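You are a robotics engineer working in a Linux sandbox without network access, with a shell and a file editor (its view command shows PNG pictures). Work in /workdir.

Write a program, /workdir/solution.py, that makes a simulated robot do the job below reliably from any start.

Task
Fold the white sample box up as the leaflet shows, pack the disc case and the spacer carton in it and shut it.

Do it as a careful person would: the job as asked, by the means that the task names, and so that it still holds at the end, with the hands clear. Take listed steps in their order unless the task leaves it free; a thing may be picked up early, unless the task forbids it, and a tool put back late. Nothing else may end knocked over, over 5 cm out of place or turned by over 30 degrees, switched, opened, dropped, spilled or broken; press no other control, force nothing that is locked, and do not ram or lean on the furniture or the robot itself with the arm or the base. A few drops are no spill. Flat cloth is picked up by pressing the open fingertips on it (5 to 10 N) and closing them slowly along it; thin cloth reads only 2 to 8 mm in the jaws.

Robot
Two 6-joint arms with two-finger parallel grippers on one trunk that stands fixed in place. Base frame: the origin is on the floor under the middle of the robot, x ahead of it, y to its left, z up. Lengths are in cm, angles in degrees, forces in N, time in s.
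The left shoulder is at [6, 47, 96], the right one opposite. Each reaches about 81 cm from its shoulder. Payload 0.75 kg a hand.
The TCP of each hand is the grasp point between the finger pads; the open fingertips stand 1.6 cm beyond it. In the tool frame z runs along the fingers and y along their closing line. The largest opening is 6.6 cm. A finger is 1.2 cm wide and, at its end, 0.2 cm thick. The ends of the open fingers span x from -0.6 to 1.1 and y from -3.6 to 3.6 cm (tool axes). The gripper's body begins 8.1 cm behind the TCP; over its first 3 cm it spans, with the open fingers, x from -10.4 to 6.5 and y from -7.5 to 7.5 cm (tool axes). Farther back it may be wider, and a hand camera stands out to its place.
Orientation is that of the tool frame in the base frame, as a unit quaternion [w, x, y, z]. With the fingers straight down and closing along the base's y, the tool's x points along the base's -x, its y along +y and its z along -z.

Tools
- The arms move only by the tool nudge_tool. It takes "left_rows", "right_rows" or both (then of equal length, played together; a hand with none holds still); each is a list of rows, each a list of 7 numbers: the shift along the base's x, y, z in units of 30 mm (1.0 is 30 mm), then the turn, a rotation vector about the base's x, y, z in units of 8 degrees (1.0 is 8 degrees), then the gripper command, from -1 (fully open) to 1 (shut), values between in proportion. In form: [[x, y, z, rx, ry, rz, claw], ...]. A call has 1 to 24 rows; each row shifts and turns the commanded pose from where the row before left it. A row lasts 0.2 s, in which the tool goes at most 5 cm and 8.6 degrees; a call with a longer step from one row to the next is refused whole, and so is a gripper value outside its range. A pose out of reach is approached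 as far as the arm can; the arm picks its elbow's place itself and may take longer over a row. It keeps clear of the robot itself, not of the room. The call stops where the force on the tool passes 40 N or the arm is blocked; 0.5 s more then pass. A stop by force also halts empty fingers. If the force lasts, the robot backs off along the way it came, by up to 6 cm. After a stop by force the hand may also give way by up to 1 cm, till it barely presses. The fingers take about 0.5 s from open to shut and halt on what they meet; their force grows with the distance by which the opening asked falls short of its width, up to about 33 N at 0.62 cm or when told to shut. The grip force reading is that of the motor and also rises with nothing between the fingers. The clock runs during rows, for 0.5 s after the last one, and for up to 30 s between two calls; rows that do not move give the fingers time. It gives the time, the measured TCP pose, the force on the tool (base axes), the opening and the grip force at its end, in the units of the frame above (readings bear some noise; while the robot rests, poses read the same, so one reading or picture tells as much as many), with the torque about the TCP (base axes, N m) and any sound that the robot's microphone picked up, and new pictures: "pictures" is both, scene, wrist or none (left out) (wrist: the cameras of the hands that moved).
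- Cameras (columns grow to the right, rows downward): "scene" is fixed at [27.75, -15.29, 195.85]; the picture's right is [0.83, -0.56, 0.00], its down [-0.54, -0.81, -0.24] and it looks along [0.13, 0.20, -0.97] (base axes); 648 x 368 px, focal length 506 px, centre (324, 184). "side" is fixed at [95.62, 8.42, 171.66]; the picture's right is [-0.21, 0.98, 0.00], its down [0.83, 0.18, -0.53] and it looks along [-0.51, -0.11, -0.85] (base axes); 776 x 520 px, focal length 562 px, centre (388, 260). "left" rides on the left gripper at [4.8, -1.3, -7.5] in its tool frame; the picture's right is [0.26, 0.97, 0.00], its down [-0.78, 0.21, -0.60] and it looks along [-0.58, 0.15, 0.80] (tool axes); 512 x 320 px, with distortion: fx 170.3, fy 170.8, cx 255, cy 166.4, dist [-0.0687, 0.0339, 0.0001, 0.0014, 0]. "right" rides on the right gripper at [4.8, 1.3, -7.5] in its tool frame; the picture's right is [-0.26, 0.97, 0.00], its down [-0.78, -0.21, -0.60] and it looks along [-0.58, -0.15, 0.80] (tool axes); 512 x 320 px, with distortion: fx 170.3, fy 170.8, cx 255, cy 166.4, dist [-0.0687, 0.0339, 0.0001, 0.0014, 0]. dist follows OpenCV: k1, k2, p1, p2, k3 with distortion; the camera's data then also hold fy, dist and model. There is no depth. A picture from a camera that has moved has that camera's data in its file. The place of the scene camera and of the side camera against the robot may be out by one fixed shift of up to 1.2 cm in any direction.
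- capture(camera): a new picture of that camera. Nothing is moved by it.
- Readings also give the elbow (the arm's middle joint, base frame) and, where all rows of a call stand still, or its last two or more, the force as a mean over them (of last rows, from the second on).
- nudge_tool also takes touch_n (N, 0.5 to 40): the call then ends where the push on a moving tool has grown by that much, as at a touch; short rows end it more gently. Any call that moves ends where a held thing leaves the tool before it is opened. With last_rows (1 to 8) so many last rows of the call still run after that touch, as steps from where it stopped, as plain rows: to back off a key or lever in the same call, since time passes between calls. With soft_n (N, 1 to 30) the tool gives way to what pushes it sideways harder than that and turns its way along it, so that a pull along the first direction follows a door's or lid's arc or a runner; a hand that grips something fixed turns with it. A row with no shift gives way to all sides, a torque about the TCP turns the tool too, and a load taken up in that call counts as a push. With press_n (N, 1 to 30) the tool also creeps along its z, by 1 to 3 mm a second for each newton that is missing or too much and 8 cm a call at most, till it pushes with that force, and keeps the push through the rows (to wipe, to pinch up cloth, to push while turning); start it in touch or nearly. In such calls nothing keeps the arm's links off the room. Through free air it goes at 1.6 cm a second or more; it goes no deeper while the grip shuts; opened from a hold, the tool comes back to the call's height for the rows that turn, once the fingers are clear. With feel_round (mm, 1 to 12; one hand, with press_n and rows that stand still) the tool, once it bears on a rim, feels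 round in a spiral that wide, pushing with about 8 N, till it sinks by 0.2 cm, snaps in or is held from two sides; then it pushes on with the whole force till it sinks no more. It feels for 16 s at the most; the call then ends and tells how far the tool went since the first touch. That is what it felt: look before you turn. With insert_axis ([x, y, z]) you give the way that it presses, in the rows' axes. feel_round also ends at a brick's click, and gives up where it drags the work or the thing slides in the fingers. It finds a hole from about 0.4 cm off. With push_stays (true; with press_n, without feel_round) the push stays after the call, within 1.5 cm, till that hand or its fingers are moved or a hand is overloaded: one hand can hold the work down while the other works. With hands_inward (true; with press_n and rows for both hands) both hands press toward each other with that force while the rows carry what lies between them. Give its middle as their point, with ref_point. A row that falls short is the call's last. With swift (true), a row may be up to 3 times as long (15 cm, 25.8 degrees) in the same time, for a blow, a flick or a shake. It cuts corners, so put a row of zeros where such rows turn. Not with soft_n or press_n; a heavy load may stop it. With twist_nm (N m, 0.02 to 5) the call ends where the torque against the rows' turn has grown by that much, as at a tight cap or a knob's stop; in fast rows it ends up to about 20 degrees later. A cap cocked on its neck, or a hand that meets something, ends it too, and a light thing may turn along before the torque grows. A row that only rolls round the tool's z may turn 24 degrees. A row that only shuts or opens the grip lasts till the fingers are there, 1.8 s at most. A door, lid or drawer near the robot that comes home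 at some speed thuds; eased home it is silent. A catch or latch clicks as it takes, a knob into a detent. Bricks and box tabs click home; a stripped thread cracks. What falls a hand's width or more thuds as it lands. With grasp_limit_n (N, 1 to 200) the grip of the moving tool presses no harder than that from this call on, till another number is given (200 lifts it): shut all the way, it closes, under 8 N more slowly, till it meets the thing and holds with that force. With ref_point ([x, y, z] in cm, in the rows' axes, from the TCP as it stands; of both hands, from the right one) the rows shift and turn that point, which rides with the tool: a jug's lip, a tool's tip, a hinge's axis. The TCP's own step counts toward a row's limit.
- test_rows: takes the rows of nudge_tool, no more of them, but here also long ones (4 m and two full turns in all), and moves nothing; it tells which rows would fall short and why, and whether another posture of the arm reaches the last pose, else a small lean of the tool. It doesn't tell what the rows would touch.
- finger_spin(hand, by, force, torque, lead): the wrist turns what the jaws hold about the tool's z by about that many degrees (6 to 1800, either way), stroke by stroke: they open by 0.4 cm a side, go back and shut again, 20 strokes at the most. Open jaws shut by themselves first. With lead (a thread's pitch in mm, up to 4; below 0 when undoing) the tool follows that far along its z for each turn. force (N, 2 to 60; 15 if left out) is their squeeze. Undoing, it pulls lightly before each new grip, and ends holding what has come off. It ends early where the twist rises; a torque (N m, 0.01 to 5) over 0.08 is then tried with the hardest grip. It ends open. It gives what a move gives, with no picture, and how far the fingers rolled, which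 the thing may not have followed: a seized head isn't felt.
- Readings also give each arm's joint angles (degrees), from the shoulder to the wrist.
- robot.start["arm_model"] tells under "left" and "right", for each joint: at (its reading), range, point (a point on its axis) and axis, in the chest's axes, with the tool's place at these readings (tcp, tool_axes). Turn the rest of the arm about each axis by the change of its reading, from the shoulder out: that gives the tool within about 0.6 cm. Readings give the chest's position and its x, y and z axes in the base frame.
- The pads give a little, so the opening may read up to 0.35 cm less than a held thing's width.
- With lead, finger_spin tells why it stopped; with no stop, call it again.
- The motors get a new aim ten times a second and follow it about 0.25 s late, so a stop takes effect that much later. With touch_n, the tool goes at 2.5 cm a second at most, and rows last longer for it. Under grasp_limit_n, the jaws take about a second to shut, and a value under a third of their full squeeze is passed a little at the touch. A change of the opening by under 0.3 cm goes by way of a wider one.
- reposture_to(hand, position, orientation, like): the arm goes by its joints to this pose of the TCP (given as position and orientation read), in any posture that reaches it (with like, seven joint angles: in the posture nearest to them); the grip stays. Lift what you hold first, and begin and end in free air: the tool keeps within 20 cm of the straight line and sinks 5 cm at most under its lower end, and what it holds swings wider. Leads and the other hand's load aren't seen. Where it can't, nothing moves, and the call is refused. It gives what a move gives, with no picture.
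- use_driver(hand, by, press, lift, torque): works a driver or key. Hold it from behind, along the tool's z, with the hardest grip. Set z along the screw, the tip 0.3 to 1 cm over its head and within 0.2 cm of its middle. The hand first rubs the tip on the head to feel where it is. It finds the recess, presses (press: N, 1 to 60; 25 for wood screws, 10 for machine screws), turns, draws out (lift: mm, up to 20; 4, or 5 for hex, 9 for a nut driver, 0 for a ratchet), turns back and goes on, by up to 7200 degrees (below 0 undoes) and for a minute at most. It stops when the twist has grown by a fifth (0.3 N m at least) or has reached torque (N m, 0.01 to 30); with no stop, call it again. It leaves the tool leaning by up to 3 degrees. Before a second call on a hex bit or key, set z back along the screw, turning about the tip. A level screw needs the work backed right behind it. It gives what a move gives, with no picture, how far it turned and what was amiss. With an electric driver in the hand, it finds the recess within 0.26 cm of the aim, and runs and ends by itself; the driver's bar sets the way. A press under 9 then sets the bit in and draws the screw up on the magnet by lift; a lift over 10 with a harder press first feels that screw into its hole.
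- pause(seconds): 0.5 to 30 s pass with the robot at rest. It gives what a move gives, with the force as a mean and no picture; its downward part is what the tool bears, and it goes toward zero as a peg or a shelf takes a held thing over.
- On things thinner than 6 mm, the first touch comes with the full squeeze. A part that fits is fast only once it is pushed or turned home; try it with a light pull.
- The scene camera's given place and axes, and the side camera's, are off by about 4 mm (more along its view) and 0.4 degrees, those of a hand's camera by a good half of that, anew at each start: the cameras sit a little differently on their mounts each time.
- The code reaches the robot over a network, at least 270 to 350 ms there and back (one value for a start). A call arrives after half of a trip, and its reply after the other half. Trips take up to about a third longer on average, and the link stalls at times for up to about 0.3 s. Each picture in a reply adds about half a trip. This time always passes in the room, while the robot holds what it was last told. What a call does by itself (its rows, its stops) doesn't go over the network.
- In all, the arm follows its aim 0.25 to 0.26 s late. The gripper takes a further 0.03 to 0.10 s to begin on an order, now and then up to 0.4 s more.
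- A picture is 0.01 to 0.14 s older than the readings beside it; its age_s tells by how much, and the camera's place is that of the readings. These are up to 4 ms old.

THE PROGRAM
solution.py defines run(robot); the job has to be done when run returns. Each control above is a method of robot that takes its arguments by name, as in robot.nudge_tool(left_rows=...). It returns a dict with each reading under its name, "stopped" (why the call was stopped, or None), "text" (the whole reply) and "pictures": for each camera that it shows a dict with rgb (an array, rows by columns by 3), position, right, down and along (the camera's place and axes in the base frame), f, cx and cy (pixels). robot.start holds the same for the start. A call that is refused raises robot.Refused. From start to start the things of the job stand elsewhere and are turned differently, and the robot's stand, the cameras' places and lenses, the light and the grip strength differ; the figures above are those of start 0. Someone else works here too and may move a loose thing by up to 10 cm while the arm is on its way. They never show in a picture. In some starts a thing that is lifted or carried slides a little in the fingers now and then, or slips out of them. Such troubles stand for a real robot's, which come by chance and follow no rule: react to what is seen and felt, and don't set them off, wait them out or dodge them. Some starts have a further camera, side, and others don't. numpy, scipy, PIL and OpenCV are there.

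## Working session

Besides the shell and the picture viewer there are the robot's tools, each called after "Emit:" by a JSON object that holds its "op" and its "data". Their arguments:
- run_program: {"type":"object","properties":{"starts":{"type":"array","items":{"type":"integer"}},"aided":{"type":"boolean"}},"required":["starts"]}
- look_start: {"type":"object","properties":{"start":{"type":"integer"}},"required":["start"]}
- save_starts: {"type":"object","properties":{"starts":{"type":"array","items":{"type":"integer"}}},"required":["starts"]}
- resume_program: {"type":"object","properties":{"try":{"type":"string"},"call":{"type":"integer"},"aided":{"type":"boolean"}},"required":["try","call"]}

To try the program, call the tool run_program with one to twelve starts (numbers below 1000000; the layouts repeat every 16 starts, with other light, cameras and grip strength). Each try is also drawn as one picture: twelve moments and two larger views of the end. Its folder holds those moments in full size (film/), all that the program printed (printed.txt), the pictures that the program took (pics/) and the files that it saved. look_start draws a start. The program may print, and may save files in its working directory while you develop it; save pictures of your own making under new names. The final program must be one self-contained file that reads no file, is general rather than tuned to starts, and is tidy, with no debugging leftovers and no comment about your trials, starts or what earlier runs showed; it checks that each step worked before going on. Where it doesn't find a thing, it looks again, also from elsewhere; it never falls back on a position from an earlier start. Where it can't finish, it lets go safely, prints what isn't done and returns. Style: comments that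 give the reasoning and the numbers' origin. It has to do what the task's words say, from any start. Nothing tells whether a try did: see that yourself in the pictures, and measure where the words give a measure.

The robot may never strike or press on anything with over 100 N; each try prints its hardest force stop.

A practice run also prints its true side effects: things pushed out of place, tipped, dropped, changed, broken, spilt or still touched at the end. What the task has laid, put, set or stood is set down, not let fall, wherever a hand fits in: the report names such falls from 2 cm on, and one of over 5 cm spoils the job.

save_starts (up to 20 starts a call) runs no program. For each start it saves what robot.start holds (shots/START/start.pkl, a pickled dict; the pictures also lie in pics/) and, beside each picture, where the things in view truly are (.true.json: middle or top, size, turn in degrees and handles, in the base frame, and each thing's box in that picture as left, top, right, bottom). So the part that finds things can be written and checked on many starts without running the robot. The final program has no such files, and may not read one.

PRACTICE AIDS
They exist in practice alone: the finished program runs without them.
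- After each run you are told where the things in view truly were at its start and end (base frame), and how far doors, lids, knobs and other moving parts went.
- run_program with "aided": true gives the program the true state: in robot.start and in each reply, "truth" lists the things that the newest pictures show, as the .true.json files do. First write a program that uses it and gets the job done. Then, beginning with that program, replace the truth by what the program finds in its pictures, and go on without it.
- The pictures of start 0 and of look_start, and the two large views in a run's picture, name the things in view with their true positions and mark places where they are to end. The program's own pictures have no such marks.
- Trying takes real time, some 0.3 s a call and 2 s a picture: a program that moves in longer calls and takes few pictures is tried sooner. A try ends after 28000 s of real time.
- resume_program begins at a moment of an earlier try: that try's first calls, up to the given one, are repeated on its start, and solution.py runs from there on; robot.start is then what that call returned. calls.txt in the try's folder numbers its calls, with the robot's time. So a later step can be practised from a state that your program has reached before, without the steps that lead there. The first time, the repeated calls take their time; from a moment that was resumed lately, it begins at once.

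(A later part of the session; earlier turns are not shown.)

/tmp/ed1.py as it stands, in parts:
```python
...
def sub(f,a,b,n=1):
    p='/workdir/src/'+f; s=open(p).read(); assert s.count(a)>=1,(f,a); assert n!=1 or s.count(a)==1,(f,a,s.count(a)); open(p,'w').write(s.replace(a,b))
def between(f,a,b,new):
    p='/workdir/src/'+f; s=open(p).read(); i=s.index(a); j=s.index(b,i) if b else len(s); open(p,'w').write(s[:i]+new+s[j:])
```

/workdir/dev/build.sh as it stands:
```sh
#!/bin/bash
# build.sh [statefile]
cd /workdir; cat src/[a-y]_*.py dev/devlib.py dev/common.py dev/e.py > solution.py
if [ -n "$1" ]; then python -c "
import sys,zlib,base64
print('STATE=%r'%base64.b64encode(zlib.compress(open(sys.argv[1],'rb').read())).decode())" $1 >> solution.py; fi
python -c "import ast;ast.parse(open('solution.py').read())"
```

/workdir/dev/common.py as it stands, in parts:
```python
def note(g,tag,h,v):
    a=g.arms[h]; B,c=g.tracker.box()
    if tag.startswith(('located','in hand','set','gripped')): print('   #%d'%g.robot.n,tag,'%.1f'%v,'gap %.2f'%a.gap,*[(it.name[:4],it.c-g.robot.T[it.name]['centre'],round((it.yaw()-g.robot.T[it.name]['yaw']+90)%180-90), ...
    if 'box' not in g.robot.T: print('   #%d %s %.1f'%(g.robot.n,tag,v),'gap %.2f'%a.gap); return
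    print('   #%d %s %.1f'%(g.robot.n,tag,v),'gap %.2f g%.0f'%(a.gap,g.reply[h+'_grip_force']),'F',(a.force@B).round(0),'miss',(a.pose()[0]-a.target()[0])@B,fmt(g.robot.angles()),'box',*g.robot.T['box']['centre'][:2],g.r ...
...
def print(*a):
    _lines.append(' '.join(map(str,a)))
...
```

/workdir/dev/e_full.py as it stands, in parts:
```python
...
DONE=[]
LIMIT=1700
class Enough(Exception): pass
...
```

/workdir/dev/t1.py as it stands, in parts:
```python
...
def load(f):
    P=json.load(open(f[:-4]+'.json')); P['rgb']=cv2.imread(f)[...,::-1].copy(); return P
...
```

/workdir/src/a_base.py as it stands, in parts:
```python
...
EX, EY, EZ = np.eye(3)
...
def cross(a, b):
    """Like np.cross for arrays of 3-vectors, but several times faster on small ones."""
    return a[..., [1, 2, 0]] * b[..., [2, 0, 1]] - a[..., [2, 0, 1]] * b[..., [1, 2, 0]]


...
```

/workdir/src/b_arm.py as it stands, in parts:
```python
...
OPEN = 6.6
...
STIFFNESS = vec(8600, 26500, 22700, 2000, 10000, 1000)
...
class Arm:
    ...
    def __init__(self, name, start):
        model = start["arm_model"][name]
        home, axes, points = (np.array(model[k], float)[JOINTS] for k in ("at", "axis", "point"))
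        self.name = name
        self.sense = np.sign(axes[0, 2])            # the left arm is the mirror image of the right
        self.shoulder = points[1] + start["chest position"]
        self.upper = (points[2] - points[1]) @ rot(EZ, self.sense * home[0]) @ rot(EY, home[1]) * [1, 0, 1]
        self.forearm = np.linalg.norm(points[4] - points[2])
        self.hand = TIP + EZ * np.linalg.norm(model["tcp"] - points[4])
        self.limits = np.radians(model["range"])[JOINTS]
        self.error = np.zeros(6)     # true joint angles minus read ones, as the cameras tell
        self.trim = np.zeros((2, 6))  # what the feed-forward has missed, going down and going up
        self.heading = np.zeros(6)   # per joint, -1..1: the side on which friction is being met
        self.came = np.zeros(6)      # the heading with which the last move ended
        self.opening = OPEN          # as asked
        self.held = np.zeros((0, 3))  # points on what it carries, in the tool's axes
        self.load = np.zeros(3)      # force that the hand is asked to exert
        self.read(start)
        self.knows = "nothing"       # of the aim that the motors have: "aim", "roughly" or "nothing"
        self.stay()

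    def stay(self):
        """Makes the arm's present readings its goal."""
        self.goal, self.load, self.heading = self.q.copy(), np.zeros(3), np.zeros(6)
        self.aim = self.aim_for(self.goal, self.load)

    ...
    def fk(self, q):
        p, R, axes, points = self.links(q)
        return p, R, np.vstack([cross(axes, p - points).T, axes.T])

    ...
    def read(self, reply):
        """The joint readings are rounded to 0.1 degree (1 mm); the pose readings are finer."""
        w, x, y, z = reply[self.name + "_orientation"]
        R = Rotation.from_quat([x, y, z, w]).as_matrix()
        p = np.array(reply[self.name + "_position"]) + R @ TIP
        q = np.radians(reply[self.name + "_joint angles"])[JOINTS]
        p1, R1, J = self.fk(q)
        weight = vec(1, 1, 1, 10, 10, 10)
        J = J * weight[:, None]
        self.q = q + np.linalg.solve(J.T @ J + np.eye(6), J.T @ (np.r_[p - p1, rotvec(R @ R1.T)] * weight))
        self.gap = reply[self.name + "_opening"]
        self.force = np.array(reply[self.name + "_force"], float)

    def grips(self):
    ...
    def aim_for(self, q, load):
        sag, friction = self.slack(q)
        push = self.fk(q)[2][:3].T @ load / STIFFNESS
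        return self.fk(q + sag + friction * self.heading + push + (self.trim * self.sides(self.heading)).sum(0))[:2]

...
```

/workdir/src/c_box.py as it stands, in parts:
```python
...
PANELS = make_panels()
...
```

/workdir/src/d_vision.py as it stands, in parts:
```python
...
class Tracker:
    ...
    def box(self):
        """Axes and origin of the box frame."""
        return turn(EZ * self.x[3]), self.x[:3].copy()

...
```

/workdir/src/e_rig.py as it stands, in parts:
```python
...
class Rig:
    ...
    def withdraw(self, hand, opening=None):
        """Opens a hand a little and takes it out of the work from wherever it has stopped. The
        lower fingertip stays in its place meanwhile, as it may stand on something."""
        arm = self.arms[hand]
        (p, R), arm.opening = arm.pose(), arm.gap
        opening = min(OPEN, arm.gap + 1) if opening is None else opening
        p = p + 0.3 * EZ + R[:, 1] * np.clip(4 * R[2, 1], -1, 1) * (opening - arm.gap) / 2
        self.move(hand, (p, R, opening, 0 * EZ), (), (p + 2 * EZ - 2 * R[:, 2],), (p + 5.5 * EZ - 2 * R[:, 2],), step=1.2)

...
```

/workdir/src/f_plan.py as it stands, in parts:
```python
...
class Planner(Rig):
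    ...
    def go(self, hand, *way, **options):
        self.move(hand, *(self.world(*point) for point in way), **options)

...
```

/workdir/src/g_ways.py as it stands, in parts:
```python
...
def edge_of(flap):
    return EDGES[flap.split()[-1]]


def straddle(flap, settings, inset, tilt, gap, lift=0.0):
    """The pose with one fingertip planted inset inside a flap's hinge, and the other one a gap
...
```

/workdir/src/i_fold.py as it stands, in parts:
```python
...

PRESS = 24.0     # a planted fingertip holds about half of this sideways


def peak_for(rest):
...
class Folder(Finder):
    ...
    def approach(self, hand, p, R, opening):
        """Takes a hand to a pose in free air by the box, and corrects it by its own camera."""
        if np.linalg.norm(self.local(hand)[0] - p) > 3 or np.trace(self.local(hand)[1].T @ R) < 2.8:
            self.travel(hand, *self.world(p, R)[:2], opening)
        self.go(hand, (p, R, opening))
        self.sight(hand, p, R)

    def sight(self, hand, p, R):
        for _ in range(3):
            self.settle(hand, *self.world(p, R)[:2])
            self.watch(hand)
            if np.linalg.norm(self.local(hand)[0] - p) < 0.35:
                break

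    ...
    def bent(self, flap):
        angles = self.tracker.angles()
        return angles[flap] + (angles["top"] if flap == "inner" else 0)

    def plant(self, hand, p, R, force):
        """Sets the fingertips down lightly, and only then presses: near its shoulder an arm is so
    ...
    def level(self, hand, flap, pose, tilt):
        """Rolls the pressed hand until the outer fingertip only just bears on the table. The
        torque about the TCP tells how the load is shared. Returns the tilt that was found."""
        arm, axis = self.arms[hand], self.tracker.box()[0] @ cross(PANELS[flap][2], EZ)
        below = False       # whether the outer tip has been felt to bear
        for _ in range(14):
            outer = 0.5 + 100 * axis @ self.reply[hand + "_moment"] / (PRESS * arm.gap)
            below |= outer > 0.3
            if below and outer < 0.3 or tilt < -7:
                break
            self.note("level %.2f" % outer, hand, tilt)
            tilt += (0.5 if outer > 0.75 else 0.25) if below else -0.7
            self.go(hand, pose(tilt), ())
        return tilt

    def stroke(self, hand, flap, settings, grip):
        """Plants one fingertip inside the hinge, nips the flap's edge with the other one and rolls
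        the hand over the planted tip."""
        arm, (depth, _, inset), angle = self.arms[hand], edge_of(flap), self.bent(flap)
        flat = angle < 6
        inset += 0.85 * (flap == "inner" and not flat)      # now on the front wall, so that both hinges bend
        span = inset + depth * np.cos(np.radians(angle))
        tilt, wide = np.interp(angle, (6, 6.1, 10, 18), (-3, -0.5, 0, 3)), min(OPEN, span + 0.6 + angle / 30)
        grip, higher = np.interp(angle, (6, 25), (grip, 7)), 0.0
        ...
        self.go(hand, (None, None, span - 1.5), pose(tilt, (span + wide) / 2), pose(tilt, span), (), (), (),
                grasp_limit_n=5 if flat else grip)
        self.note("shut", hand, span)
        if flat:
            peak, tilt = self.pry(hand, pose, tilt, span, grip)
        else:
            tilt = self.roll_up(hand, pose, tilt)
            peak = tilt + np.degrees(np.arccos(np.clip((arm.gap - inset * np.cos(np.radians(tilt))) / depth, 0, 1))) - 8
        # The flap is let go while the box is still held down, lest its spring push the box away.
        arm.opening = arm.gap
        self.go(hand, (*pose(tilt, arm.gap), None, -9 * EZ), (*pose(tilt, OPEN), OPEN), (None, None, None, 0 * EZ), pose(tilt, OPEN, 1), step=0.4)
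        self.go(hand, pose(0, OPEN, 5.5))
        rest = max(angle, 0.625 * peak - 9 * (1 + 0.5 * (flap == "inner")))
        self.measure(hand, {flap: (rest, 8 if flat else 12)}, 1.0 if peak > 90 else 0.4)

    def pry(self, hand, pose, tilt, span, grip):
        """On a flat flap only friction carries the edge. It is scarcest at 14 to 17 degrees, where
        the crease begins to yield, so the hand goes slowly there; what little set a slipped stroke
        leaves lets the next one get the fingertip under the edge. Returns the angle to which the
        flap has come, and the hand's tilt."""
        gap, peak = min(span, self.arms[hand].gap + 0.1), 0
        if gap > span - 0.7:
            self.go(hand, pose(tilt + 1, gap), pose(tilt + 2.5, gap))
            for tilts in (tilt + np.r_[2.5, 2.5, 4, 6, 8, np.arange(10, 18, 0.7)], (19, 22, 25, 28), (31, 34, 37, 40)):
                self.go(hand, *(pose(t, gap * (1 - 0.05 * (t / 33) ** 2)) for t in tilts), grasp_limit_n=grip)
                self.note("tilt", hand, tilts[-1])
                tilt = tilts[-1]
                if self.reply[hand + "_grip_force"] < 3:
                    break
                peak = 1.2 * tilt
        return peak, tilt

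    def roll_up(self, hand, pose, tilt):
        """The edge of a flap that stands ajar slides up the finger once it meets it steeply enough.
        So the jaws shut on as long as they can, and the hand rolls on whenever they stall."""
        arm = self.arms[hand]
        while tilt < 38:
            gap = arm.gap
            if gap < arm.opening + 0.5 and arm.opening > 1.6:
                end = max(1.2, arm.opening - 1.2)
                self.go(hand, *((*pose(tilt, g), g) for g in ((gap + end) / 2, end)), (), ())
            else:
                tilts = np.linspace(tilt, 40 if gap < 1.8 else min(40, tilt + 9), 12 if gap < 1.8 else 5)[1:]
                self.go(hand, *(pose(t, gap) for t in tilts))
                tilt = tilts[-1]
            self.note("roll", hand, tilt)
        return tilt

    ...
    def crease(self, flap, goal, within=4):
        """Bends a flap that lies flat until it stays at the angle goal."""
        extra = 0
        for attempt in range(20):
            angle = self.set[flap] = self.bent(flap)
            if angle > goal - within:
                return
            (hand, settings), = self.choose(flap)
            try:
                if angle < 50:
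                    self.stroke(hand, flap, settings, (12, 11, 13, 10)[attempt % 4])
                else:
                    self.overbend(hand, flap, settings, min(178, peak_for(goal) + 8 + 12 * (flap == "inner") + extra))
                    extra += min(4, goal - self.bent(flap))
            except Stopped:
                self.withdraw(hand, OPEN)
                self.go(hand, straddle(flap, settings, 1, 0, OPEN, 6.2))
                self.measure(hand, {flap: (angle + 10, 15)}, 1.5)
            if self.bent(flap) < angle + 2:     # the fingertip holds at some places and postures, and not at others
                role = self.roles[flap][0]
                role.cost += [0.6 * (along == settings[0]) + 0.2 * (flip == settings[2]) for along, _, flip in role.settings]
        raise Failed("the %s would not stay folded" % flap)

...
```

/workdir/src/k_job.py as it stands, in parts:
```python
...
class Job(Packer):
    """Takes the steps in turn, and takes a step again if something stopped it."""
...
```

```bash
cd /workdir; cp -r src bak/src_1030; cat /tmp/ed1.py; cat > /tmp/e2.py <<'E'
exec(open('/tmp/ed1.py').read())
sub('b_arm.py','''        self.load = np.zeros(3)      # force that the hand is asked to exert
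        self.read(start)''','''        self.read(start)''')
sub('b_arm.py','''        self.goal, self.load, self.heading = self.q.copy(), np.zeros(3), np.zeros(6)
''','''        self.goal, self.heading = self.q.copy(), np.zeros(6)
        self.load, self.twist = np.zeros((2, 3))    # force and torque that the hand is asked to exert
''')
sub('b_arm.py','push = self.fk(q)[2][:3].T @ load / STIFFNESS','push = self.fk(q)[2].T @ np.r_[load, self.twist] / STIFFNESS')
sub('b_arm.py','''        self.force = np.array(reply[self.name + "_force"], float)
''','''        self.force, self.torque = np.array(reply[self.name + "_force"]), 100 * np.array(reply[self.name + "_moment"])
''')
sub('i_fold.py','outer = 0.5 + 100 * axis @ self.reply[hand + "_moment"] / (PRESS * arm.gap)','outer = 0.5 + axis @ arm.torque / (PRESS * arm.gap)')
between('i_fold.py','    def stroke(self','        # The flap is let go while','''    def stroke(self, hand, flap, settings, press, grip):
        """Plants one fingertip inside the hinge, nips the flap's edge with the other one and rolls
        the hand over the planted tip."""
        arm, (depth, _, inset), angle = self.arms[hand], edge_of(flap), self.bent(flap)
        flat = angle < 6
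        inset += 0.85 * (flap == "inner" and not flat)      # now on the front wall, so that both hinges bend
        span = inset + depth * np.cos(np.radians(angle))
        tilt, wide = np.interp(angle, (6, 6.1, 10, 18), (-3, -0.5, 0, 3)), min(OPEN, span + 0.6 + angle / 30)
        higher = 0.0

        def pose(tilt, gap=wide, lift=0.0):
            return straddle(flap, settings, inset, tilt, gap, lift + higher)[:2]

        self.approach(hand, *pose(tilt, wide, 1.5 + depth * np.sin(np.radians(angle))), wide)
        self.sight(hand, *pose(tilt, wide, 0.8))
        higher = self.plant(hand, *pose(tilt), np.interp(angle, (6, 25), (PRESS, 17)))
        # The hand has to move in step with the jaws, or they drag the planted tip.
        if flat:
            tilt = self.level(hand, flap, pose, tilt)
            self.go(hand, (*pose(tilt, span), span - 1.5), (), (), (), (), grasp_limit_n=5)
            self.note("shut", hand, span)
            peak, tilt = self.pry(hand, PANELS[flap][2], pose, tilt, span, press, grip)
        else:
            self.go(hand, *((*pose(tilt, gap), gap) for gap in np.arange(span - 0.3, wide - 0.3, 0.4)[::-1]), (),
                    grasp_limit_n=np.interp(angle, (6, 25), (12, 7)))
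            self.note("shut", hand, span)
            tilt = self.roll_up(hand, pose, tilt)
            peak = tilt + np.degrees(np.arccos(np.clip((arm.gap - inset * np.cos(np.radians(tilt))) / depth, 0, 1))) - 8
''')
sub('i_fold.py','''        arm.opening = arm.gap
        self.go(hand, (*pose(tilt, arm.gap), None, -9 * EZ)''','''        arm.opening, arm.twist = arm.gap, np.zeros(3)
        self.go(hand, (*pose(tilt, arm.gap), None, -9 * EZ)''')
between('i_fold.py','    def pry(self','    def roll_up','''    def pry(self, hand, out, pose, tilt, span, press, grip):
        """On a flat flap only friction carries the edge and holds the planted tip. It is scarcest at
        14 to 17 degrees, where the crease begins to yield, so there the hand presses as hard as the
        force stop allows, leans against the edge, and keeps its soft wrist from twisting under the
        one-sided load. What little set a slipped stroke leaves lets the next one get the fingertip
        under the edge. Returns the angle to which the flap has come, and the hand's tilt."""
        arm, B = self.arms[hand], self.tracker.box()[0]
        gap, peak, force, yaw = min(span, arm.gap + 0.1), 0, PRESS, 0
        if gap > span - 0.7:
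            self.go(hand, pose(tilt + 1, gap))
            for end in np.r_[tilt + np.r_[2.5, 6:20:2], 24, 32, 40]:
                force = np.clip(force + 0.6 * ((press if end < 20 else 22) - arm.force[2]), 18, 34)
                yaw += 0.3 * arm.torque[2]
                arm.twist = B @ (force * gap / 2 * cross(out, EZ) + yaw * EZ)
                self.go(hand, *((*pose(t, gap * (1 - 0.05 * (t / 33) ** 2)), None, -force * EZ - 3 * out)
                                for t in np.linspace(tilt, end, 4)[1:]), grasp_limit_n=grip)
                tilt = end
                self.note("tilt", hand, tilt)
                if self.reply[hand + "_grip_force"] < 3:
                    break
                peak = 1.2 * tilt
        return peak, tilt

''')
sub('i_fold.py','self.stroke(hand, flap, settings, (12, 11, 13, 10)[attempt % 4])','self.stroke(hand, flap, settings, *NIPS[attempt % len(NIPS)])')
sub('i_fold.py','''PRESS = 24.0     # a planted fingertip holds about half of this sideways
''','''PRESS = 24.0     # a planted fingertip holds about half of this sideways
NIPS = (26, 15), (28, 15), (24, 12), (28, 12)       # press and grip (N) that are tried in turn on a flat flap
''')
E
python3 /tmp/e2.py; cat dev/common.py | head -70; grep -n "def note" -A14 dev/*.py | head -40
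```

```text
import re
def sub(f,a,b,n=1):
    p='/workdir/src/'+f; s=open(p).read(); assert s.count(a)>=1,(f,a); assert n!=1 or s.count(a)==1,(f,a,s.count(a)); open(p,'w').write(s.replace(a,b))
def between(f,a,b,new):
    p='/workdir/src/'+f; s=open(p).read(); i=s.index(a); j=s.index(b,i) if b else len(s); open(p,'w').write(s[:i]+new+s[j:])
def note(g,tag,h,v):
    a=g.arms[h]; B,c=g.tracker.box()
    if tag.startswith(('located','in hand','set','gripped')): print('   #%d'%g.robot.n,tag,'%.1f'%v,'gap %.2f'%a.gap,*[(it.name[:4],it.c-g.robot.T[it.name]['centre'],round((it.yaw()-g.robot.T[it.name]['yaw']+90)%180-90),g.robot.T[it.name]['tilt']) for it in g.items if it.name in g.robot.T and np.linalg.norm(it.c-a.pose()[0])<12]); return
    if 'box' not in g.robot.T: print('   #%d %s %.1f'%(g.robot.n,tag,v),'gap %.2f'%a.gap); return
    print('   #%d %s %.1f'%(g.robot.n,tag,v),'gap %.2f g%.0f'%(a.gap,g.reply[h+'_grip_force']),'F',(a.force@B).round(0),'miss',(a.pose()[0]-a.target()[0])@B,fmt(g.robot.angles()),'box',*g.robot.T['box']['centre'][:2],g.robot.T['box']['tilt'])
Folder.note=note
USE_TRUTH=False
_measure=Folder.measure
def measure(g,hand,guesses,*a,**k):
    _measure(g,hand,guesses,*a,**k); A=g.tracker.angles(); T=g.robot.angles(); b=g.robot.T.get('box')
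    print('#%d measured'%g.robot.n,*['%s guess %.0f seen %.1f+-%.1f true %.1f;'%(n,v[0],A[n],np.degrees(g.tracker.P[g.tracker.index(n),g.tracker.index(n)]**.5),T.get(n,-99)) for n,v in guesses.items()],'fit %.2f %d'%(g.tracker.share,g.tracker.count),b and 'box off %s %.1f'%(g.tracker.x[:2]-b['centre'][:2],np.degrees(g.tracker.x[3])-b['yaw']))
    if USE_TRUTH:
        for n in HINGES:
            if n in T and abs(T[n]-A[n])>3: g.tracker.expect(n,T[n],1.5)
    save(g,str(g.robot.n),True)
Folder.measure=measure
_choose=Folder.choose
def choose(g,*roles,**k):
    r=_choose(g,*roles,**k); print('#%d chose'%g.robot.n,*[(h,s if isinstance(s,tuple) and np.isscalar(s[1]) else (s[0],-s[1][:,2].round(2),s[1][:,1].round(2)) if isinstance(s,tuple) else (-s[:,2].round(2),s[:,1].round(2))) for h,s in r]); return r
Folder.choose=choose
def report(g):
    T=g.robot.T
    if 'box' not in T: return
    print('box',g.tracker.x[:2]-T['box']['centre'][:2],'%.2f'%g.tracker.x[2],'%.1f'%wrap(np.degrees(g.tracker.x[3])-T['box']['yaw']),'leaflet %.1f'%g.leaflet_score,*([g.leaflet[0][:2]-T['leaflet']['centre'][:2],'%.0f'%wrap(g.leaflet[1]-T['leaflet']['yaw'])] if 'leaflet' in T else []),
      *[(it.c-T[it.name]['centre']) for it in g.items if it.name in T],list(g.solids)[2:],*[np.degrees(a.error) for a in g.arms.values()])
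def setup(robot,cls):
    g=begin(robot,cls); g.quiet=0
    if not g.resumed: g.survey(); report(g); save(g,'cal')
    return g

import builtins
_lines=[]
def print(*a):
    _lines.append(' '.join(map(str,a)))
def flush(n=3):
    open('out.txt','w').write('\n'.join(_lines)+'\n'); builtins.print('\n'.join(l[:200] for l in _lines[-n:]))
_travel=Planner.travel
def travel(g,h,*a,**k):
    t=time.process_time(); _travel(g,h,*a,**k)
    if g.lack>0: print('   #%d travel lack %.1f'%(g.robot.n,g.lack),h,'%.1fs'%(time.process_time()-t))
Planner.travel=travel
dev/common.py:1:def note(g,tag,h,v):
dev/common.py-2-    a=g.arms[h]; B,c=g.tracker.box()
dev/common.py-3-    if tag.startswith(('located','in hand','set','gripped')): print('   #%d'%g.robot.n,tag,'%.1f'%v,'gap %.2f'%a.gap,*[(it.name[:4],it.c-g.robot.T[it.name]['centre'],round((it.yaw()-g.robot.T[it.name]['yaw']+90)%180-90),g.robot.T[it.name]['tilt']) for it in g.items if it.name in g.robot.T and np.linalg.norm(it.c-a.pose()[0])<12]); return
dev/common.py-4-    if 'box' not in g.robot.T: print('   #%d %s %.1f'%(g.robot.n,tag,v),'gap %.2f'%a.gap); return
dev/common.py-5-    print('   #%d %s %.1f'%(g.robot.n,tag,v),'gap %.2f g%.0f'%(a.gap,g.reply[h+'_grip_force']),'F',(a.force@B).round(0),'miss',(a.pose()[0]-a.target()[0])@B,fmt(g.robot.angles()),'box',*g.robot.T['box']['centre'][:2],g.robot.T['box']['tilt'])
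dev/common.py-6-Folder.note=note
dev/common.py-7-USE_TRUTH=False
dev/common.py-8-_measure=Folder.measure
dev/common.py-9-def measure(g,hand,guesses,*a,**k):
dev/common.py-10-    _measure(g,hand,guesses,*a,**k); A=g.tracker.angles(); T=g.robot.angles(); b=g.robot.T.get('box')
dev/common.py-11-    print('#%d measured'%g.robot.n,*['%s guess %.0f seen %.1f+-%.1f true %.1f;'%(n,v[0],A[n],np.degrees(g.tracker.P[g.tracker.index(n),g.tracker.index(n)]**.5),T.get(n,-99)) for n,v in guesses.items()],'fit %.2f %d'%(g.tracker.share,g.tracker.count),b and 'box off %s %.1f'%(g.tracker.x[:2]-b['centre'][:2],np.degrees(g.tracker.x[3])-b['yaw']))
dev/common.py-12-    if USE_TRUTH:
dev/common.py-13-        for n in HINGES:
dev/common.py-14-            if n in T and abs(T[n]-A[n])>3: g.tracker.expect(n,T[n],1.5)
dev/common.py-15-    save(g,str(g.robot.n),True)
--
dev/devlib.py:12:    def note(s,r):
dev/devlib.py-13-        for t in r.get('truth') or []: s.T[short(t['name'])]=t
dev/devlib.py-14-    def __getattr__(s,name):
dev/devlib.py-15-        f=getattr(s.robot,name)
dev/devlib.py-16-        def g(**kw):
dev/devlib.py-17-            r=f(**kw); s.n+=1; s.note(r)
dev/devlib.py-18-            if name!='capture':
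dev/devlib.py-19-                extra=[x for x in r['text'].split('\n') if not x.startswith(('left_','right_','chest','t:','stops so far','right joints','left joints'))]
dev/devlib.py-20-                if extra: print('   #%d'%s.n,' | '.join(extra)[:260])
dev/devlib.py-21-                if s.rig: s.L.append(dict(n=s.n,name=name,r={k:v for k,v in r.items() if k not in('pictures','text','truth')},hands=[h for h in HANDS if h+'_rows' in kw or kw.get('hand')==h],
dev/devlib.py-22-                    arms={h:dict(aim=a.aim,goal=a.goal,heading=a.heading,load=a.load,error=a.error) for h,a in s.rig.arms.items()}))
dev/devlib.py-23-            return r
dev/devlib.py-24-        return g
dev/devlib.py-25-    def dump(s): pickle.dump((s.start.get('arm_model'),s.L),open('log.pkl','wb'))
dev/devlib.py-26-    def angles(s): return {k:t['now'] for k,t in s.T.items() if 'now' in t}
```

```bash
cd /workdir; cat > /tmp/e2.py <<'E'
exec(open('/tmp/ed1.py').read())
sub('e_rig.py','(p, R), arm.opening = arm.pose(), arm.gap','(p, R), arm.opening, arm.twist = arm.pose(), arm.gap, np.zeros(3)')
E
python3 /tmp/e2.py; cat dev/e_full.py; sed -n '/^def begin/,/^def /p' dev/devlib.py; ls runs/066_start143/state_* | head -8;  ls runs/066_start148/state_1* | head; ls runs/066_start144/state_8* | head -8
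```

```text
_perform=Job.perform
def perform(g,step):
    save(g,step.replace(' ','_'),True); n=g.robot.n; print('==== #%d'%n,step); _perform(g,step); DONE.append('%s %d'%(''.join(w[0] for w in step.split()) if ' ' in step else step,g.robot.n-n))
Job.perform=perform
_reloc=Folder.relocate
def reloc(g,steps):
    _reloc(g,steps); DONE.append('[%.0f,%.0f,%.0f]'%(*g.tracker.x[:2],np.degrees(g.tracker.x[3])))
Folder.relocate=reloc
_rec=Job.recover
def rec(g,step):
    DONE.append('STOP@%d'%g.robot.n); _rec(g,step)
Job.recover=rec
DONE=[]
LIMIT=1700
class Enough(Exception): pass
_call=Rig.call
def call(g,*a,**k):
    if g.robot.n>LIMIT: raise Enough('limit')
    return _call(g,*a,**k)
Rig.call=call
def run(robot):
    g=None
    try:
        g=setup(robot,Job); g.work()
    except (Failed,Enough) as e: print('FAILED #%d'%g.robot.n if g else 'FAILED',e)
    except Exception:
        import traceback; print(traceback.format_exc()[-190:])
        print(traceback.format_exc()); print(traceback.format_exc()[-190:])
    finally:
        builtins.print(' '.join(DONE)); flush(1)
def begin(robot,cls=None):
    spy=Spy(robot); cls=cls or Rig
    if 'STATE' in globals() and robot.start['t']>0:
        d,spy.n,T=dec(pickle.loads(zlib.decompress(base64.b64decode(STATE))),{}); g=cls.__new__(cls); g.__dict__.update(d); g.robot=spy; spy.T={**T,**spy.T}; g.resumed=True; g.carried=None; g.__dict__.setdefault('set',{}); g.__dict__.setdefault('clicks',0); g.roles=make_roles(); [(a.__dict__.setdefault('knows','aim' if a.__dict__.get('sure',True) else 'nothing'),a.__dict__.setdefault('held',np.zeros((0,3)))) for a in g.arms.values()]
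    else: g=cls(spy); g.resumed=False
    spy.rig=g; return g
def save(g,name,quiet=False):
runs/066_start143/state_1007.pkl
runs/066_start143/state_1023.pkl
runs/066_start143/state_1037.pkl
runs/066_start143/state_1053.pkl
runs/066_start143/state_1070.pkl
runs/066_start143/state_108.pkl
runs/066_start143/state_1085.pkl
runs/066_start143/state_1088.pkl
runs/066_start148/state_1006.pkl
runs/066_start148/state_1024.pkl
runs/066_start148/state_1043.pkl
runs/066_start148/state_1060.pkl
runs/066_start148/state_1079.pkl
runs/066_start148/state_1100.pkl
runs/066_start148/state_1117.pkl
runs/066_start148/state_1137.pkl
runs/066_start148/state_1155.pkl
runs/066_start148/state_1171.pkl
runs/066_start144/state_810.pkl
runs/066_start144/state_839.pkl
runs/066_start144/state_859.pkl
runs/066_start144/state_873.pkl
runs/066_start144/state_890.pkl
```

```bash
cd /workdir; sed -i "s/a.__dict__.setdefault('held',np.zeros((0,3))))/a.__dict__.setdefault('held',np.zeros((0,3))),a.__dict__.setdefault('twist',np.zeros(3)))/" dev/devlib.py
cat > dev/one <<'E'
#!/bin/bash
# one statefile nsteps [maxcalls] [extra python]
cd /workdir; cat dev/e_full.py > dev/e.py; cat >> dev/e.py <<EOF
_p2=Job.perform
def perform2(g,step):
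    _p2(g,step)
    if len([d for d in DONE if d[0] not in '[S'])>=$2: raise Enough('done')
Job.perform=perform2
_s2=setup
def setup(robot,cls):
    global LIMIT
    g=_s2(robot,cls); LIMIT=g.robot.n+${3:-300}
    $4
    return g
EOF
dev/build.sh $1
E
chmod +x dev/one; dev/one runs/066_start145/state_88.pkl 2 250
```

```text
(no output)
```

Emit:
{"op": "resume_program", "data": {"try": "runs/066_start145", "call": 88, "aided": true}}

```text
start 145: the program ran to its end; ended at 721 s after 252 calls; force stops 0; side effects: none; picture: runs/080_start145/film.png
truly, at the start (base frame, cm): white sample box middle [37.0, 10.0, 74.1], turned 51.0 degrees; disc case middle [58.3, -10.4, 75.1], turned 51.0 degrees; white sample box inside top [36.9, 10.1, 74.3], turned 51.0 degrees; spacer carton middle [68.9, -15.9, 75.1], turned 115.0 degrees; white sample box right back ear middle [35.2, 26.5, 74.1], turned to 0.0 degrees (shut 90.0, open 0.0); white sample box right side middle [44.3, 19.2, 74.1], turned to 0.0 degrees (shut 90.0, open 0.0); white sample box back wall middle [27.9, 17.4, 74.1], turned to -0.0 degrees (shut 90.0, open 0.0); leaflet middle [58.6, 31.6, 87.3], turned -43.0 degrees; white sample box right lid wing middle [25.6, 32.9, 74.1], turned to 0.0 degrees (shut 90.0, open 0.0); white sample box lid middle [19.1, 24.4, 74.1], turned to 0.0 degrees (shut 90.0, open 0.0); white sample box right front ear middle [53.5, 11.8, 74.1], turned to -0.0 degrees (shut 90.0, open 0.0); white sample box left back ear middle [20.6, 8.2, 74.1], turned to 0.0 degrees (shut 90.0, open 0.0); white sample box front wall middle [46.1, 2.7, 74.1], turned to -0.0 degrees (shut 90.0, open 0.0); white sample box left side middle [29.7, 0.9, 74.1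], turned to 0.0 degrees (shut 90.0, open 0.0); white sample box wall top middle [48.4, 0.9, 74.1], turned to -0.0 degrees (shut 90.0, open 0.0); white sample box left lid wing middle [12.2, 16.3, 74.1], turned to 0.0 degrees (shut 90.0, open 0.0)
truly, at the end (base frame, cm): white sample box middle [36.7, 11.5, 74.1], turned 51.0 degrees; disc case middle [61.2, -31.8, 75.1], turned 0.0 degrees; white sample box inside top [36.6, 11.6, 74.3], turned 51.0 degrees; spacer carton middle [68.9, -15.9, 75.1], turned 115.0 degrees; white sample box right side middle [42.6, 18.7, 76.7], turned to 85.2 degrees (shut 90.0, open 0.0); white sample box right front ear middle [51.8, 11.5, 76.7], turned to -3.0 degrees (shut 90.0, open 0.0); white sample box right back ear middle [33.6, 26.2, 76.7], turned to -3.3 degrees (shut 90.0, open 0.0); white sample box front wall middle [45.8, 4.1, 74.2], turned to 0.1 degrees (shut 90.0, open 0.0); white sample box back wall middle [27.6, 18.9, 74.2], turned to 0.0 degrees (shut 90.0, open 0.0); white sample box left side middle [30.9, 4.4, 76.7], turned to 89.6 degrees (shut 90.0, open 0.0); white sample box wall top middle [48.1, 2.3, 74.2], turned to -0.1 degrees (shut 90.0, open 0.0); white sample box inner wall middle [50.3, 0.5, 74.2], turned to -0.0 degrees (shut 90.0, open 0.0); white sample box left front ear middle [39.3, -3.7, 76.7], turned to -18.6 degrees (shut 90.0, open 0.0); white sample box left back ear middle [21.4, 10.9, 76.7], turned to -18.7 degrees (shut 90.0, open 0.0); leaflet middle [58.6, 31.6, 87.3], turned -43.0 degrees; white sample box right lid wing middle [25.4, 34.4, 74.2], turned to 0.0 degrees (shut 90.0, open 0.0)
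truly, parts that move: white sample box right back ear turns from 90 (shut) to 0 (open) degrees: 0 at the start, -17.1 to 0.1 on the way, -3.3 at the end; white sample box right side turns from 90 (shut) to 0 (open) degrees: 0 at the start, 0 to 143.8 on the way, 85.2 at the end; white sample box back wall turns from 90 (shut) to 0 (open) degrees: -0 at the start, -0 to 0.2 on the way, 0 at the end; white sample box right lid wing turns from 90 (shut) to 0 (open) degrees: 0 at the start, 0 to 0 on the way, 0 at the end; white sample box lid turns from 90 (shut) to 0 (open) degrees: 0 at the start, -0.1 to 0 on the way, -0.1 at the end; white sample box right front ear turns from 90 (shut) to 0 (open) degrees: -0 at the start, -16.8 to 0.1 on the way, -3 at the end; white sample box left back ear turns from 90 (shut) to 0 (open) degrees: 0 at the start, -40.4 to 0.1 on the way, -18.7 at the end; white sample box front wall turns from 90 (shut) to 0 (open) degrees: -0 at the start, -0 to 0.2 on the way, 0.1 at the end
ls 148
FAILED #340 limit
```

```bash
cd /workdir; cat > dev/last <<'E'
#!/bin/bash
# last hingeRegex grepRegex [maxlines] [run]
f=$(ls -d /workdir/runs/${4:-*}* | tail -1)/out.txt
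grep -v "look#" $f | grep -E "${2:-.}" | python3 -c "
import sys,re
keep=sys.argv[1]
for l in list(sys.stdin)[:int(sys.argv[2])]:
    l=re.sub(r' ([A-Za-z]+)=-?\d+',lambda m:m[0] if re.fullmatch(keep,m[1]) else '',l.rstrip())
    l=re.sub(r'np\.\w+\(([^)]*)\)|array',lambda m:m[1] or '',l); l=re.sub(r'\(the readings are.*| box -?[\d.]+ -?[\d.]+ 0$','',l); print(re.sub(' +',' ',l)[:170])" "$1" ${3:-40}
E
chmod +x dev/last; dev/last 'ls|rs|[lr]S' 'tilt|shut|meas|stop|chose|roll' 70
```

```text
#89 chose ('left', (-1.75, 0, -1))
 #99 shut 6.2 gap 6.09 g5 F [-0. -3. 18.] miss [-0.01 0. -0.05] 
 #101 tilt -0.2 gap 6.06 g14 F [-2. -3. 25.] miss [ 0.04 0.02 -0.06]
 #102 tilt 3.2 gap 6.03 g13 F [-4. -3. 26.] miss [ 0.03 0.02 -0.06]
 #103 tilt 5.2 gap 6.03 g13 F [-4. -6. 24.] miss [ 0.07 0.02 -0.07]
 #104 tilt 7.2 gap 6.03 g13 F [-5. -7. 27.] miss [ 0.03 -0. -0.08]
 #105 tilt 9.2 gap 6.00 g12 F [-4. -6. 24.] miss [ 0.07 0.03 -0.09]
 #106 tilt 11.2 gap 4.53 g0 F [-1. -1. 27.] miss [ 0.79 -0. -0.26] 
#109 measured left side guess -0 seen -0.4+-1.5 true 0.1; fit 1.00 157 box off [-0.41 -0.42] 0.0
#109 chose ('left', (0.0, 0, -1))
 #118 shut 6.2 gap 6.06 g6 F [ 0. -1. 21.] miss [-0.01 0.17 -0.05] 
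 #120 tilt 0.0 gap 6.03 g13 F [ 0. 1. 25.] miss [ 0.01 0.17 -0.05]
 #121 tilt 3.5 gap 6.00 g13 F [-2. 1. 28.] miss [ 0.01 0.15 -0.04]
 #122 tilt 5.5 gap 6.00 g13 F [-2. 0. 28.] miss [ 0.02 0.13 -0.08]
 #123 tilt 7.5 gap 5.97 g13 F [-2. -1. 27.] miss [ 0.04 0.15 -0.08]
 #124 tilt 9.5 gap 5.97 g12 F [-3. -2. 29.] miss [ 0.04 0.13 -0.09]
 #125 tilt 11.5 gap 5.94 g12 F [-4. -2. 28.] miss [ 0.06 0.13 -0.1 ]
 #126 tilt 13.5 gap 5.94 g11 F [-4. -0. 26.] miss [ 0.04 0.14 -0.09]
 #127 tilt 15.5 gap 4.41 g0 F [-1. 0. 26.] miss [ 0.78 0.15 -0.31]
#130 measured left side guess 1 seen 2.1+-1.4 true 2.5; fit 0.98 173 box off [-0.46 -0.29] -0.0
#130 chose ('left', (-3.5, 0, -1))
 #141 shut 6.2 gap 6.06 g6 F [ 1. 1. 21.] miss [ 0.02 0.1 -0.04]
 #143 tilt -0.2 gap 6.03 g12 F [-1. 1. 24.] miss [ 0.04 0.06 -0.04]
 #144 tilt 3.2 gap 6.00 g11 F [-1. -0. 22.] miss [ 0.04 0.06 -0.04]
 #145 tilt 5.2 gap 6.00 g11 F [-4. -4. 24.] miss [ 0.05 0.04 -0.07]
 #146 tilt 7.2 gap 5.97 g10 F [-3. -4. 24.] miss [ 0.08 0.06 -0.08]
 #147 tilt 9.2 gap 5.97 g12 F [-3. -1. 24.] miss [ 0.07 0.07 -0.07]
 #148 tilt 11.2 gap 5.94 g11 F [-4. -1. 24.] miss [ 0.08 0.07 -0.09]
 #149 tilt 13.2 gap 5.91 g11 F [-4. -1. 25.] miss [ 0.07 0.07 -0.09]
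 #150 tilt 15.2 gap 5.91 g11 F [-4. -2. 23.] miss [ 0.08 0.07 -0.08]
 #151 tilt 24.0 gap 5.49 g11 F [-6. -3. 22.] miss [-0.09 0.08 -0.14]
 #152 tilt 32.0 gap 5.22 g9 F [-8. -8. 27.] miss [-0.21 0.18 -0.2 ]
 #153 tilt 40.0 gap 5.16 g7 F [-8. -7. 24.] miss [-0.24 0.16 -0.14]
#156 measured left side guess 21 seen 18.6+-1.2 true 18.5; fit 1.01 129 box off [-0.52 -0.33] 0.1
#156 chose ('left', (-3.5, 0, -1))
 #165 shut 5.9 gap 5.79 g5 F [-1. -2. 16.] miss [-0.14 -0.04 0.02]
 #166 roll 3.0 gap 5.67 g7 F [-3. -3. 16.] miss [-0.65 0.11 0.08]
 #167 roll 12.0 gap 5.61 g9 F [-1. -0. 18.] miss [-0.02 0.1 0.03]
 #168 roll 21.0 gap 5.25 g8 F [-3. -2. 16.] miss [-0.16 0.08 -0.01]
 #169 roll 30.0 gap 4.80 g6 F [-5. -6. 21.] miss [-0.46 0.21 -0.03]
 #170 roll 30.0 gap 4.74 g8 F [-6. -2. 24.] miss [-1.35 0.22 0.5 ]
 #171 roll 39.0 gap 4.62 g8 F [-5. -4. 20.] miss [-0.69 0.29 0.12]
#174 measured left side guess 37 seen 25.2+-1.1 true 25.0; fit 1.01 130 box off [-0.53 -0.31] -0.2
#174 chose ('left', (-3.5, 0, -1))
 #184 shut 5.7 gap 5.58 g4 F [-1. -3. 12.] miss [-0.14 -0.06 0.03]
 #185 roll 3.0 gap 5.55 g6 F [-4. -7. 15.] miss [-0.69 0.04 0.07]
 #186 roll 12.0 gap 5.43 g6 F [-1. -1. 15.] miss [ 0.05 0.03 -0.01]
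 #187 roll 21.0 gap 5.22 g6 F [-2. -3. 15.] miss [ 0.02 0.01 -0.01]
 #188 roll 30.0 gap 5.07 g6 F [-3. -5. 19.] miss [-0. -0.01 0.05]
 #189 roll 39.0 gap 4.86 g5 F [-6. -7. 17.] miss [-0.01 -0.04 0.05]
#192 measured left side guess 34 seen 31.7+-1.0 true 32.0; fit 0.98 128 box off [-0.46 -0.34] -0.6
#192 chose ('left', (-3.5, 0, -1))
 #200 shut 5.4 gap 5.34 g5 F [-1. -4. 17.] miss [-0.08 0.04 0.01]
 #201 roll 3.0 gap 4.95 g4 F [-2. -2. 15.] miss [-0.48 0.05 0.02]
 #202 roll 12.0 gap 4.50 g6 F [-0. -0. 16.] miss [ 0.23 0.02 -0.03]
 #203 roll 21.0 gap 4.05 g4 F [-2. -3. 16.] miss [ 0.05 0.07 -0.03]
 #204 roll 21.0 gap 2.73 g0 F [-3. -4. 18.] miss [-0.18 0.05 0.09]
 #205 roll 21.0 gap 1.41 g0 F [-2. -1. 19.] miss [-0.11 0.03 0.06]
 #206 roll 40.0 gap 1.26 g0 F [-4. -4. 19.] miss [0. 0.02 0.13]
#210 measured left side guess 64 seen 61.6+-0.6 true 61.6; fit 1.00 124 box off [-0.43 -0.35] 0.4
#210 chose ('left', (-3.5, 0, -1))
#223 measured left side guess 89 seen 82.3+-0.7 true 82.6; left back ear guess -24 seen -23.8+-10.0 true 0.0; left front ear guess -24 seen 0.2+-0.5 true 0.0; fit 0.99 14
#223 chose ('left', (-3.5, 0, -1))
#237 measured left side guess 96 seen 90.2+-0.6 true 90.0; left back ear guess -35 seen -35.0+-10.0 true -18.9; left front ear guess -35 seen -35.0+-10.0 true -18.7; fit 
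#238 chose ('left', (0.0, 0, 1))
 #252 shut 6.2 gap 6.09 g6 F [ 2. -6. 20.] miss [ 0.01 0.11 -0.13]
 #254 tilt 0.5 gap 6.06 g13 F [ 3. -4. 21.] miss [-0.02 0.12 -0.12]
 #255 tilt 4.0 gap 6.06 g13 F [ 3. -4. 25.] miss [-0.01 0.17 -0.15]
 #256 tilt 6.0 gap 6.03 g13 F [ 4. -4. 25.] miss [-0.01 0.19 -0.18]
 #257 tilt 8.0 gap 6.03 g13 F [ 5. -5. 26.] miss [-0.02 0.2 -0.17]
```

```bash
cd /workdir; dev/one runs/066_start144/state_810.pkl 1 200
```

```text
(no output)
```

Emit:
{"op": "resume_program", "data": {"try": "runs/066_start144", "call": 810, "aided": true}}

```text
start 144: the program ran to its end; ended at 1772 s after 1 calls; force stops 1, the hardest at 46 N; side effects: none; picture: runs/081_start144/film.png
truly, at the start (base frame, cm): white sample box middle [33.7, 9.0, 74.1], turned 36.0 degrees; disc case middle [61.1, -11.1, 75.1], turned -116.0 degrees; white sample box inside top [33.6, 9.1, 74.3], turned 36.0 degrees; spacer carton middle [65.5, 12.3, 75.1], turned -20.0 degrees; white sample box left front ear middle [31.2, -7.4, 74.1], turned to -0.0 degrees (shut 90.0, open 0.0); white sample box inner wall middle [44.0, -5.1, 74.1], turned to -0.0 degrees (shut 90.0, open 0.0); white sample box wall top middle [42.3, -2.8, 74.1], turned to -0.0 degrees (shut 90.0, open 0.0); white sample box front wall middle [40.6, -0.5, 74.1], turned to -0.0 degrees (shut 90.0, open 0.0); white sample box right back ear middle [36.2, 25.3, 74.1], turned to 0.0 degrees (shut 90.0, open 0.0); white sample box back wall middle [26.7, 18.4, 74.1], turned to -0.0 degrees (shut 90.0, open 0.0); white sample box right side middle [43.1, 15.9, 74.1], turned to 0.0 degrees (shut 90.0, open 0.0); white sample box right lid wing middle [28.5, 34.0, 74.1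], turned to 0.0 degrees (shut 90.0, open 0.0); white sample box left side middle [24.2, 2.0, 74.1], turned to 0.0 degrees (shut 90.0, open 0.0); white sample box lid middle [20.1, 27.5, 74.1], turned to 0.0 degrees (shut 90.0, open 0.0); white sample box right front ear middle [50.1, 6.4, 74.1], turned to -0.0 degrees (shut 90.0, open 0.0); white sample box left back ear middle [17.3, 11.5, 74.1], turned to 0.0 degrees (shut 90.0, open 0.0)
truly, at the end (base frame, cm): white sample box middle [36.4, 3.8, 74.1], turned 25.0 degrees; disc case middle [66.8, -19.4, 75.1], turned -179.0 degrees; white sample box inside top [36.3, 3.9, 74.3], turned 25.0 degrees; spacer carton middle [65.5, 12.3, 75.1], turned -20.0 degrees; white sample box wall top middle [40.1, -4.3, 79.2], turned to 92.4 degrees (shut 90.0, open 0.0); white sample box front wall middle [40.2, -4.6, 76.7], turned to 89.5 degrees (shut 90.0, open 0.0); white sample box inner wall middle [39.9, -3.9, 76.7], turned to 86.8 degrees (shut 90.0, open 0.0); white sample box left front ear middle [34.5, -6.9, 76.7], turned to 89.6 degrees (shut 90.0, open 0.0); white sample box right front ear middle [45.7, -1.7, 76.7], turned to 89.6 degrees (shut 90.0, open 0.0); white sample box right side middle [44.7, 7.6, 76.7], turned to 90.8 degrees (shut 90.0, open 0.0); white sample box left side middle [28.1, -0.1, 76.7], turned to 90.8 degrees (shut 90.0, open 0.0); white sample box left back ear middle [26.9, 9.3, 76.7], turned to 85.6 degrees (shut 90.0, open 0.0); white sample box right back ear middle [38.2, 14.7, 76.7], turned to 82.3 degrees (shut 90.0, open 0.0); white sample box back wall middle [31.5, 14.4, 74.1], turned to 0.0 degrees (shut 90.0, open 0.0); white sample box lid middle [26.8, 24.6, 74.1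], turned to -0.0 degrees (shut 90.0, open 0.0); white sample box right lid wing middle [36.3, 29.4, 74.2], turned to 0.2 degrees (shut 90.0, open 0.0)
truly, parts that move: white sample box left front ear turns from 90 (shut) to 0 (open) degrees: -0 at the start, -71.4 to 157.4 on the way, 89.6 at the end; white sample box inner wall turns from 90 (shut) to 0 (open) degrees: -0 at the start, -0.1 to 155 on the way, 86.8 at the end; white sample box wall top turns from 90 (shut) to 0 (open) degrees: -0 at the start, -0.3 to 93.9 on the way, 92.4 at the end; white sample box front wall turns from 90 (shut) to 0 (open) degrees: -0 at the start, -0.4 to 90.6 on the way, 89.5 at the end; white sample box right back ear turns from 90 (shut) to 0 (open) degrees: 0 at the start, -76.7 to 152.3 on the way, 82.3 at the end; white sample box back wall turns from 90 (shut) to 0 (open) degrees: -0 at the start, -2.1 to 1.4 on the way, 0 at the end; white sample box right side turns from 90 (shut) to 0 (open) degrees: 0 at the start, 0 to 161.9 on the way, 90.8 at the end; white sample box right lid wing turns from 90 (shut) to 0 (open) degrees: 0 at the start, 0 to 0.2 on the way, 0.2 at the end
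front 0
FAILED #811 done
```

```bash
cd /workdir; dev/one runs/066_start144/state_810.pkl 2 200
```

```text
(no output)
```

Emit:
{"op": "resume_program", "data": {"try": "runs/066_start144", "call": 810, "aided": true}}

```text
start 144: the program ran to its end; ended at 2117 s after 201 calls; force stops 1, the hardest at 46 N; side effects: none; picture: runs/082_start144/film.png
truly, at the start (base frame, cm): white sample box middle [33.7, 9.0, 74.1], turned 36.0 degrees; disc case middle [61.1, -11.1, 75.1], turned -116.0 degrees; white sample box inside top [33.6, 9.1, 74.3], turned 36.0 degrees; spacer carton middle [65.5, 12.3, 75.1], turned -20.0 degrees; white sample box left front ear middle [31.2, -7.4, 74.1], turned to -0.0 degrees (shut 90.0, open 0.0); white sample box inner wall middle [44.0, -5.1, 74.1], turned to -0.0 degrees (shut 90.0, open 0.0); white sample box wall top middle [42.3, -2.8, 74.1], turned to -0.0 degrees (shut 90.0, open 0.0); white sample box front wall middle [40.6, -0.5, 74.1], turned to -0.0 degrees (shut 90.0, open 0.0); white sample box right back ear middle [36.2, 25.3, 74.1], turned to 0.0 degrees (shut 90.0, open 0.0); white sample box back wall middle [26.7, 18.4, 74.1], turned to -0.0 degrees (shut 90.0, open 0.0); white sample box right side middle [43.1, 15.9, 74.1], turned to 0.0 degrees (shut 90.0, open 0.0); white sample box right lid wing middle [28.5, 34.0, 74.1], turned to 0.0 degrees (shut 90.0, open 0.0); white sample box left side middle [24.2, 2.0, 74.1], turned to 0.0 degrees (shut 90.0, open 0.0); white sample box lid middle [20.1, 27.5, 74.1], turned to 0.0 degrees (shut 90.0, open 0.0); white sample box right front ear middle [50.1, 6.4, 74.1], turned to -0.0 degrees (shut 90.0, open 0.0);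 white sample box left back ear middle [17.3, 11.5, 74.1], turned to 0.0 degrees (shut 90.0, open 0.0)
truly, at the end (base frame, cm): white sample box middle [38.2, 2.4, 74.2], turned 24.0 degrees; disc case middle [66.8, -19.4, 75.1], turned -179.0 degrees; white sample box inside top [38.1, 2.5, 74.3], turned 24.0 degrees; spacer carton middle [65.5, 12.3, 75.1], turned -20.0 degrees; white sample box lid flap middle [25.1, 31.3, 76.3], turned to 83.8 degrees (shut 90.0, open 0.0); white sample box lid middle [28.7, 23.3, 74.1], turned to 0.0 degrees (shut 90.0, open 0.0); white sample box right lid wing middle [38.4, 28.0, 74.2], turned to 0.5 degrees (shut 90.0, open 0.0); white sample box left lid wing middle [18.9, 19.2, 74.2], turned to 0.7 degrees (shut 90.0, open 0.0); white sample box back wall middle [33.4, 13.0, 74.2], turned to -0.1 degrees (shut 90.0, open 0.0); white sample box right back ear middle [40.1, 13.3, 76.7], turned to 82.2 degrees (shut 90.0, open 0.0); white sample box left back ear middle [28.7, 8.0, 76.7], turned to 85.3 degrees (shut 90.0, open 0.0); leaflet middle [51.7, 46.5, 87.3], turned -38.0 degrees; white sample box right side middle [46.5, 6.1, 76.7], turned to 90.8 degrees (shut 90.0, open 0.0); white sample box left side middle [29.9, -1.4, 76.7], turned to 90.7 degrees (shut 90.0, open 0.0); white sample box inner wall middle [41.7, -5.4, 76.7], turned to 87.5 degrees (shut 90.0, open 0.0); white sample box wall top middle [41.8, -5.7, 79.2], turned to 91.7 degrees (shut 90.0, open 0.0)
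truly, parts that move: white sample box left front ear turns from 90 (shut) to 0 (open) degrees: -0 at the start, -0 to -0 on the way, -0 at the end; white sample box inner wall turns from 90 (shut) to 0 (open) degrees: -0 at the start, -0 to 87.5 on the way, 87.5 at the end; white sample box wall top turns from 90 (shut) to 0 (open) degrees: -0 at the start, -0 to 92.4 on the way, 91.7 at the end; white sample box front wall turns from 90 (shut) to 0 (open) degrees: -0 at the start, -0 to 89.5 on the way, 89.5 at the end; white sample box right back ear turns from 90 (shut) to 0 (open) degrees: 0 at the start, 0 to 82.3 on the way, 82.2 at the end; white sample box back wall turns from 90 (shut) to 0 (open) degrees: -0 at the start, -0.1 to -0 on the way, -0.1 at the end; white sample box right side turns from 90 (shut) to 0 (open) degrees: 0 at the start, 0 to 90.8 on the way, 90.8 at the end; white sample box right lid wing turns from 90 (shut) to 0 (open) degrees: 0 at the start, 0 to 0.5 on the way, 0.5 at the end
front 0 tuck 199
FAILED #1011 done
```

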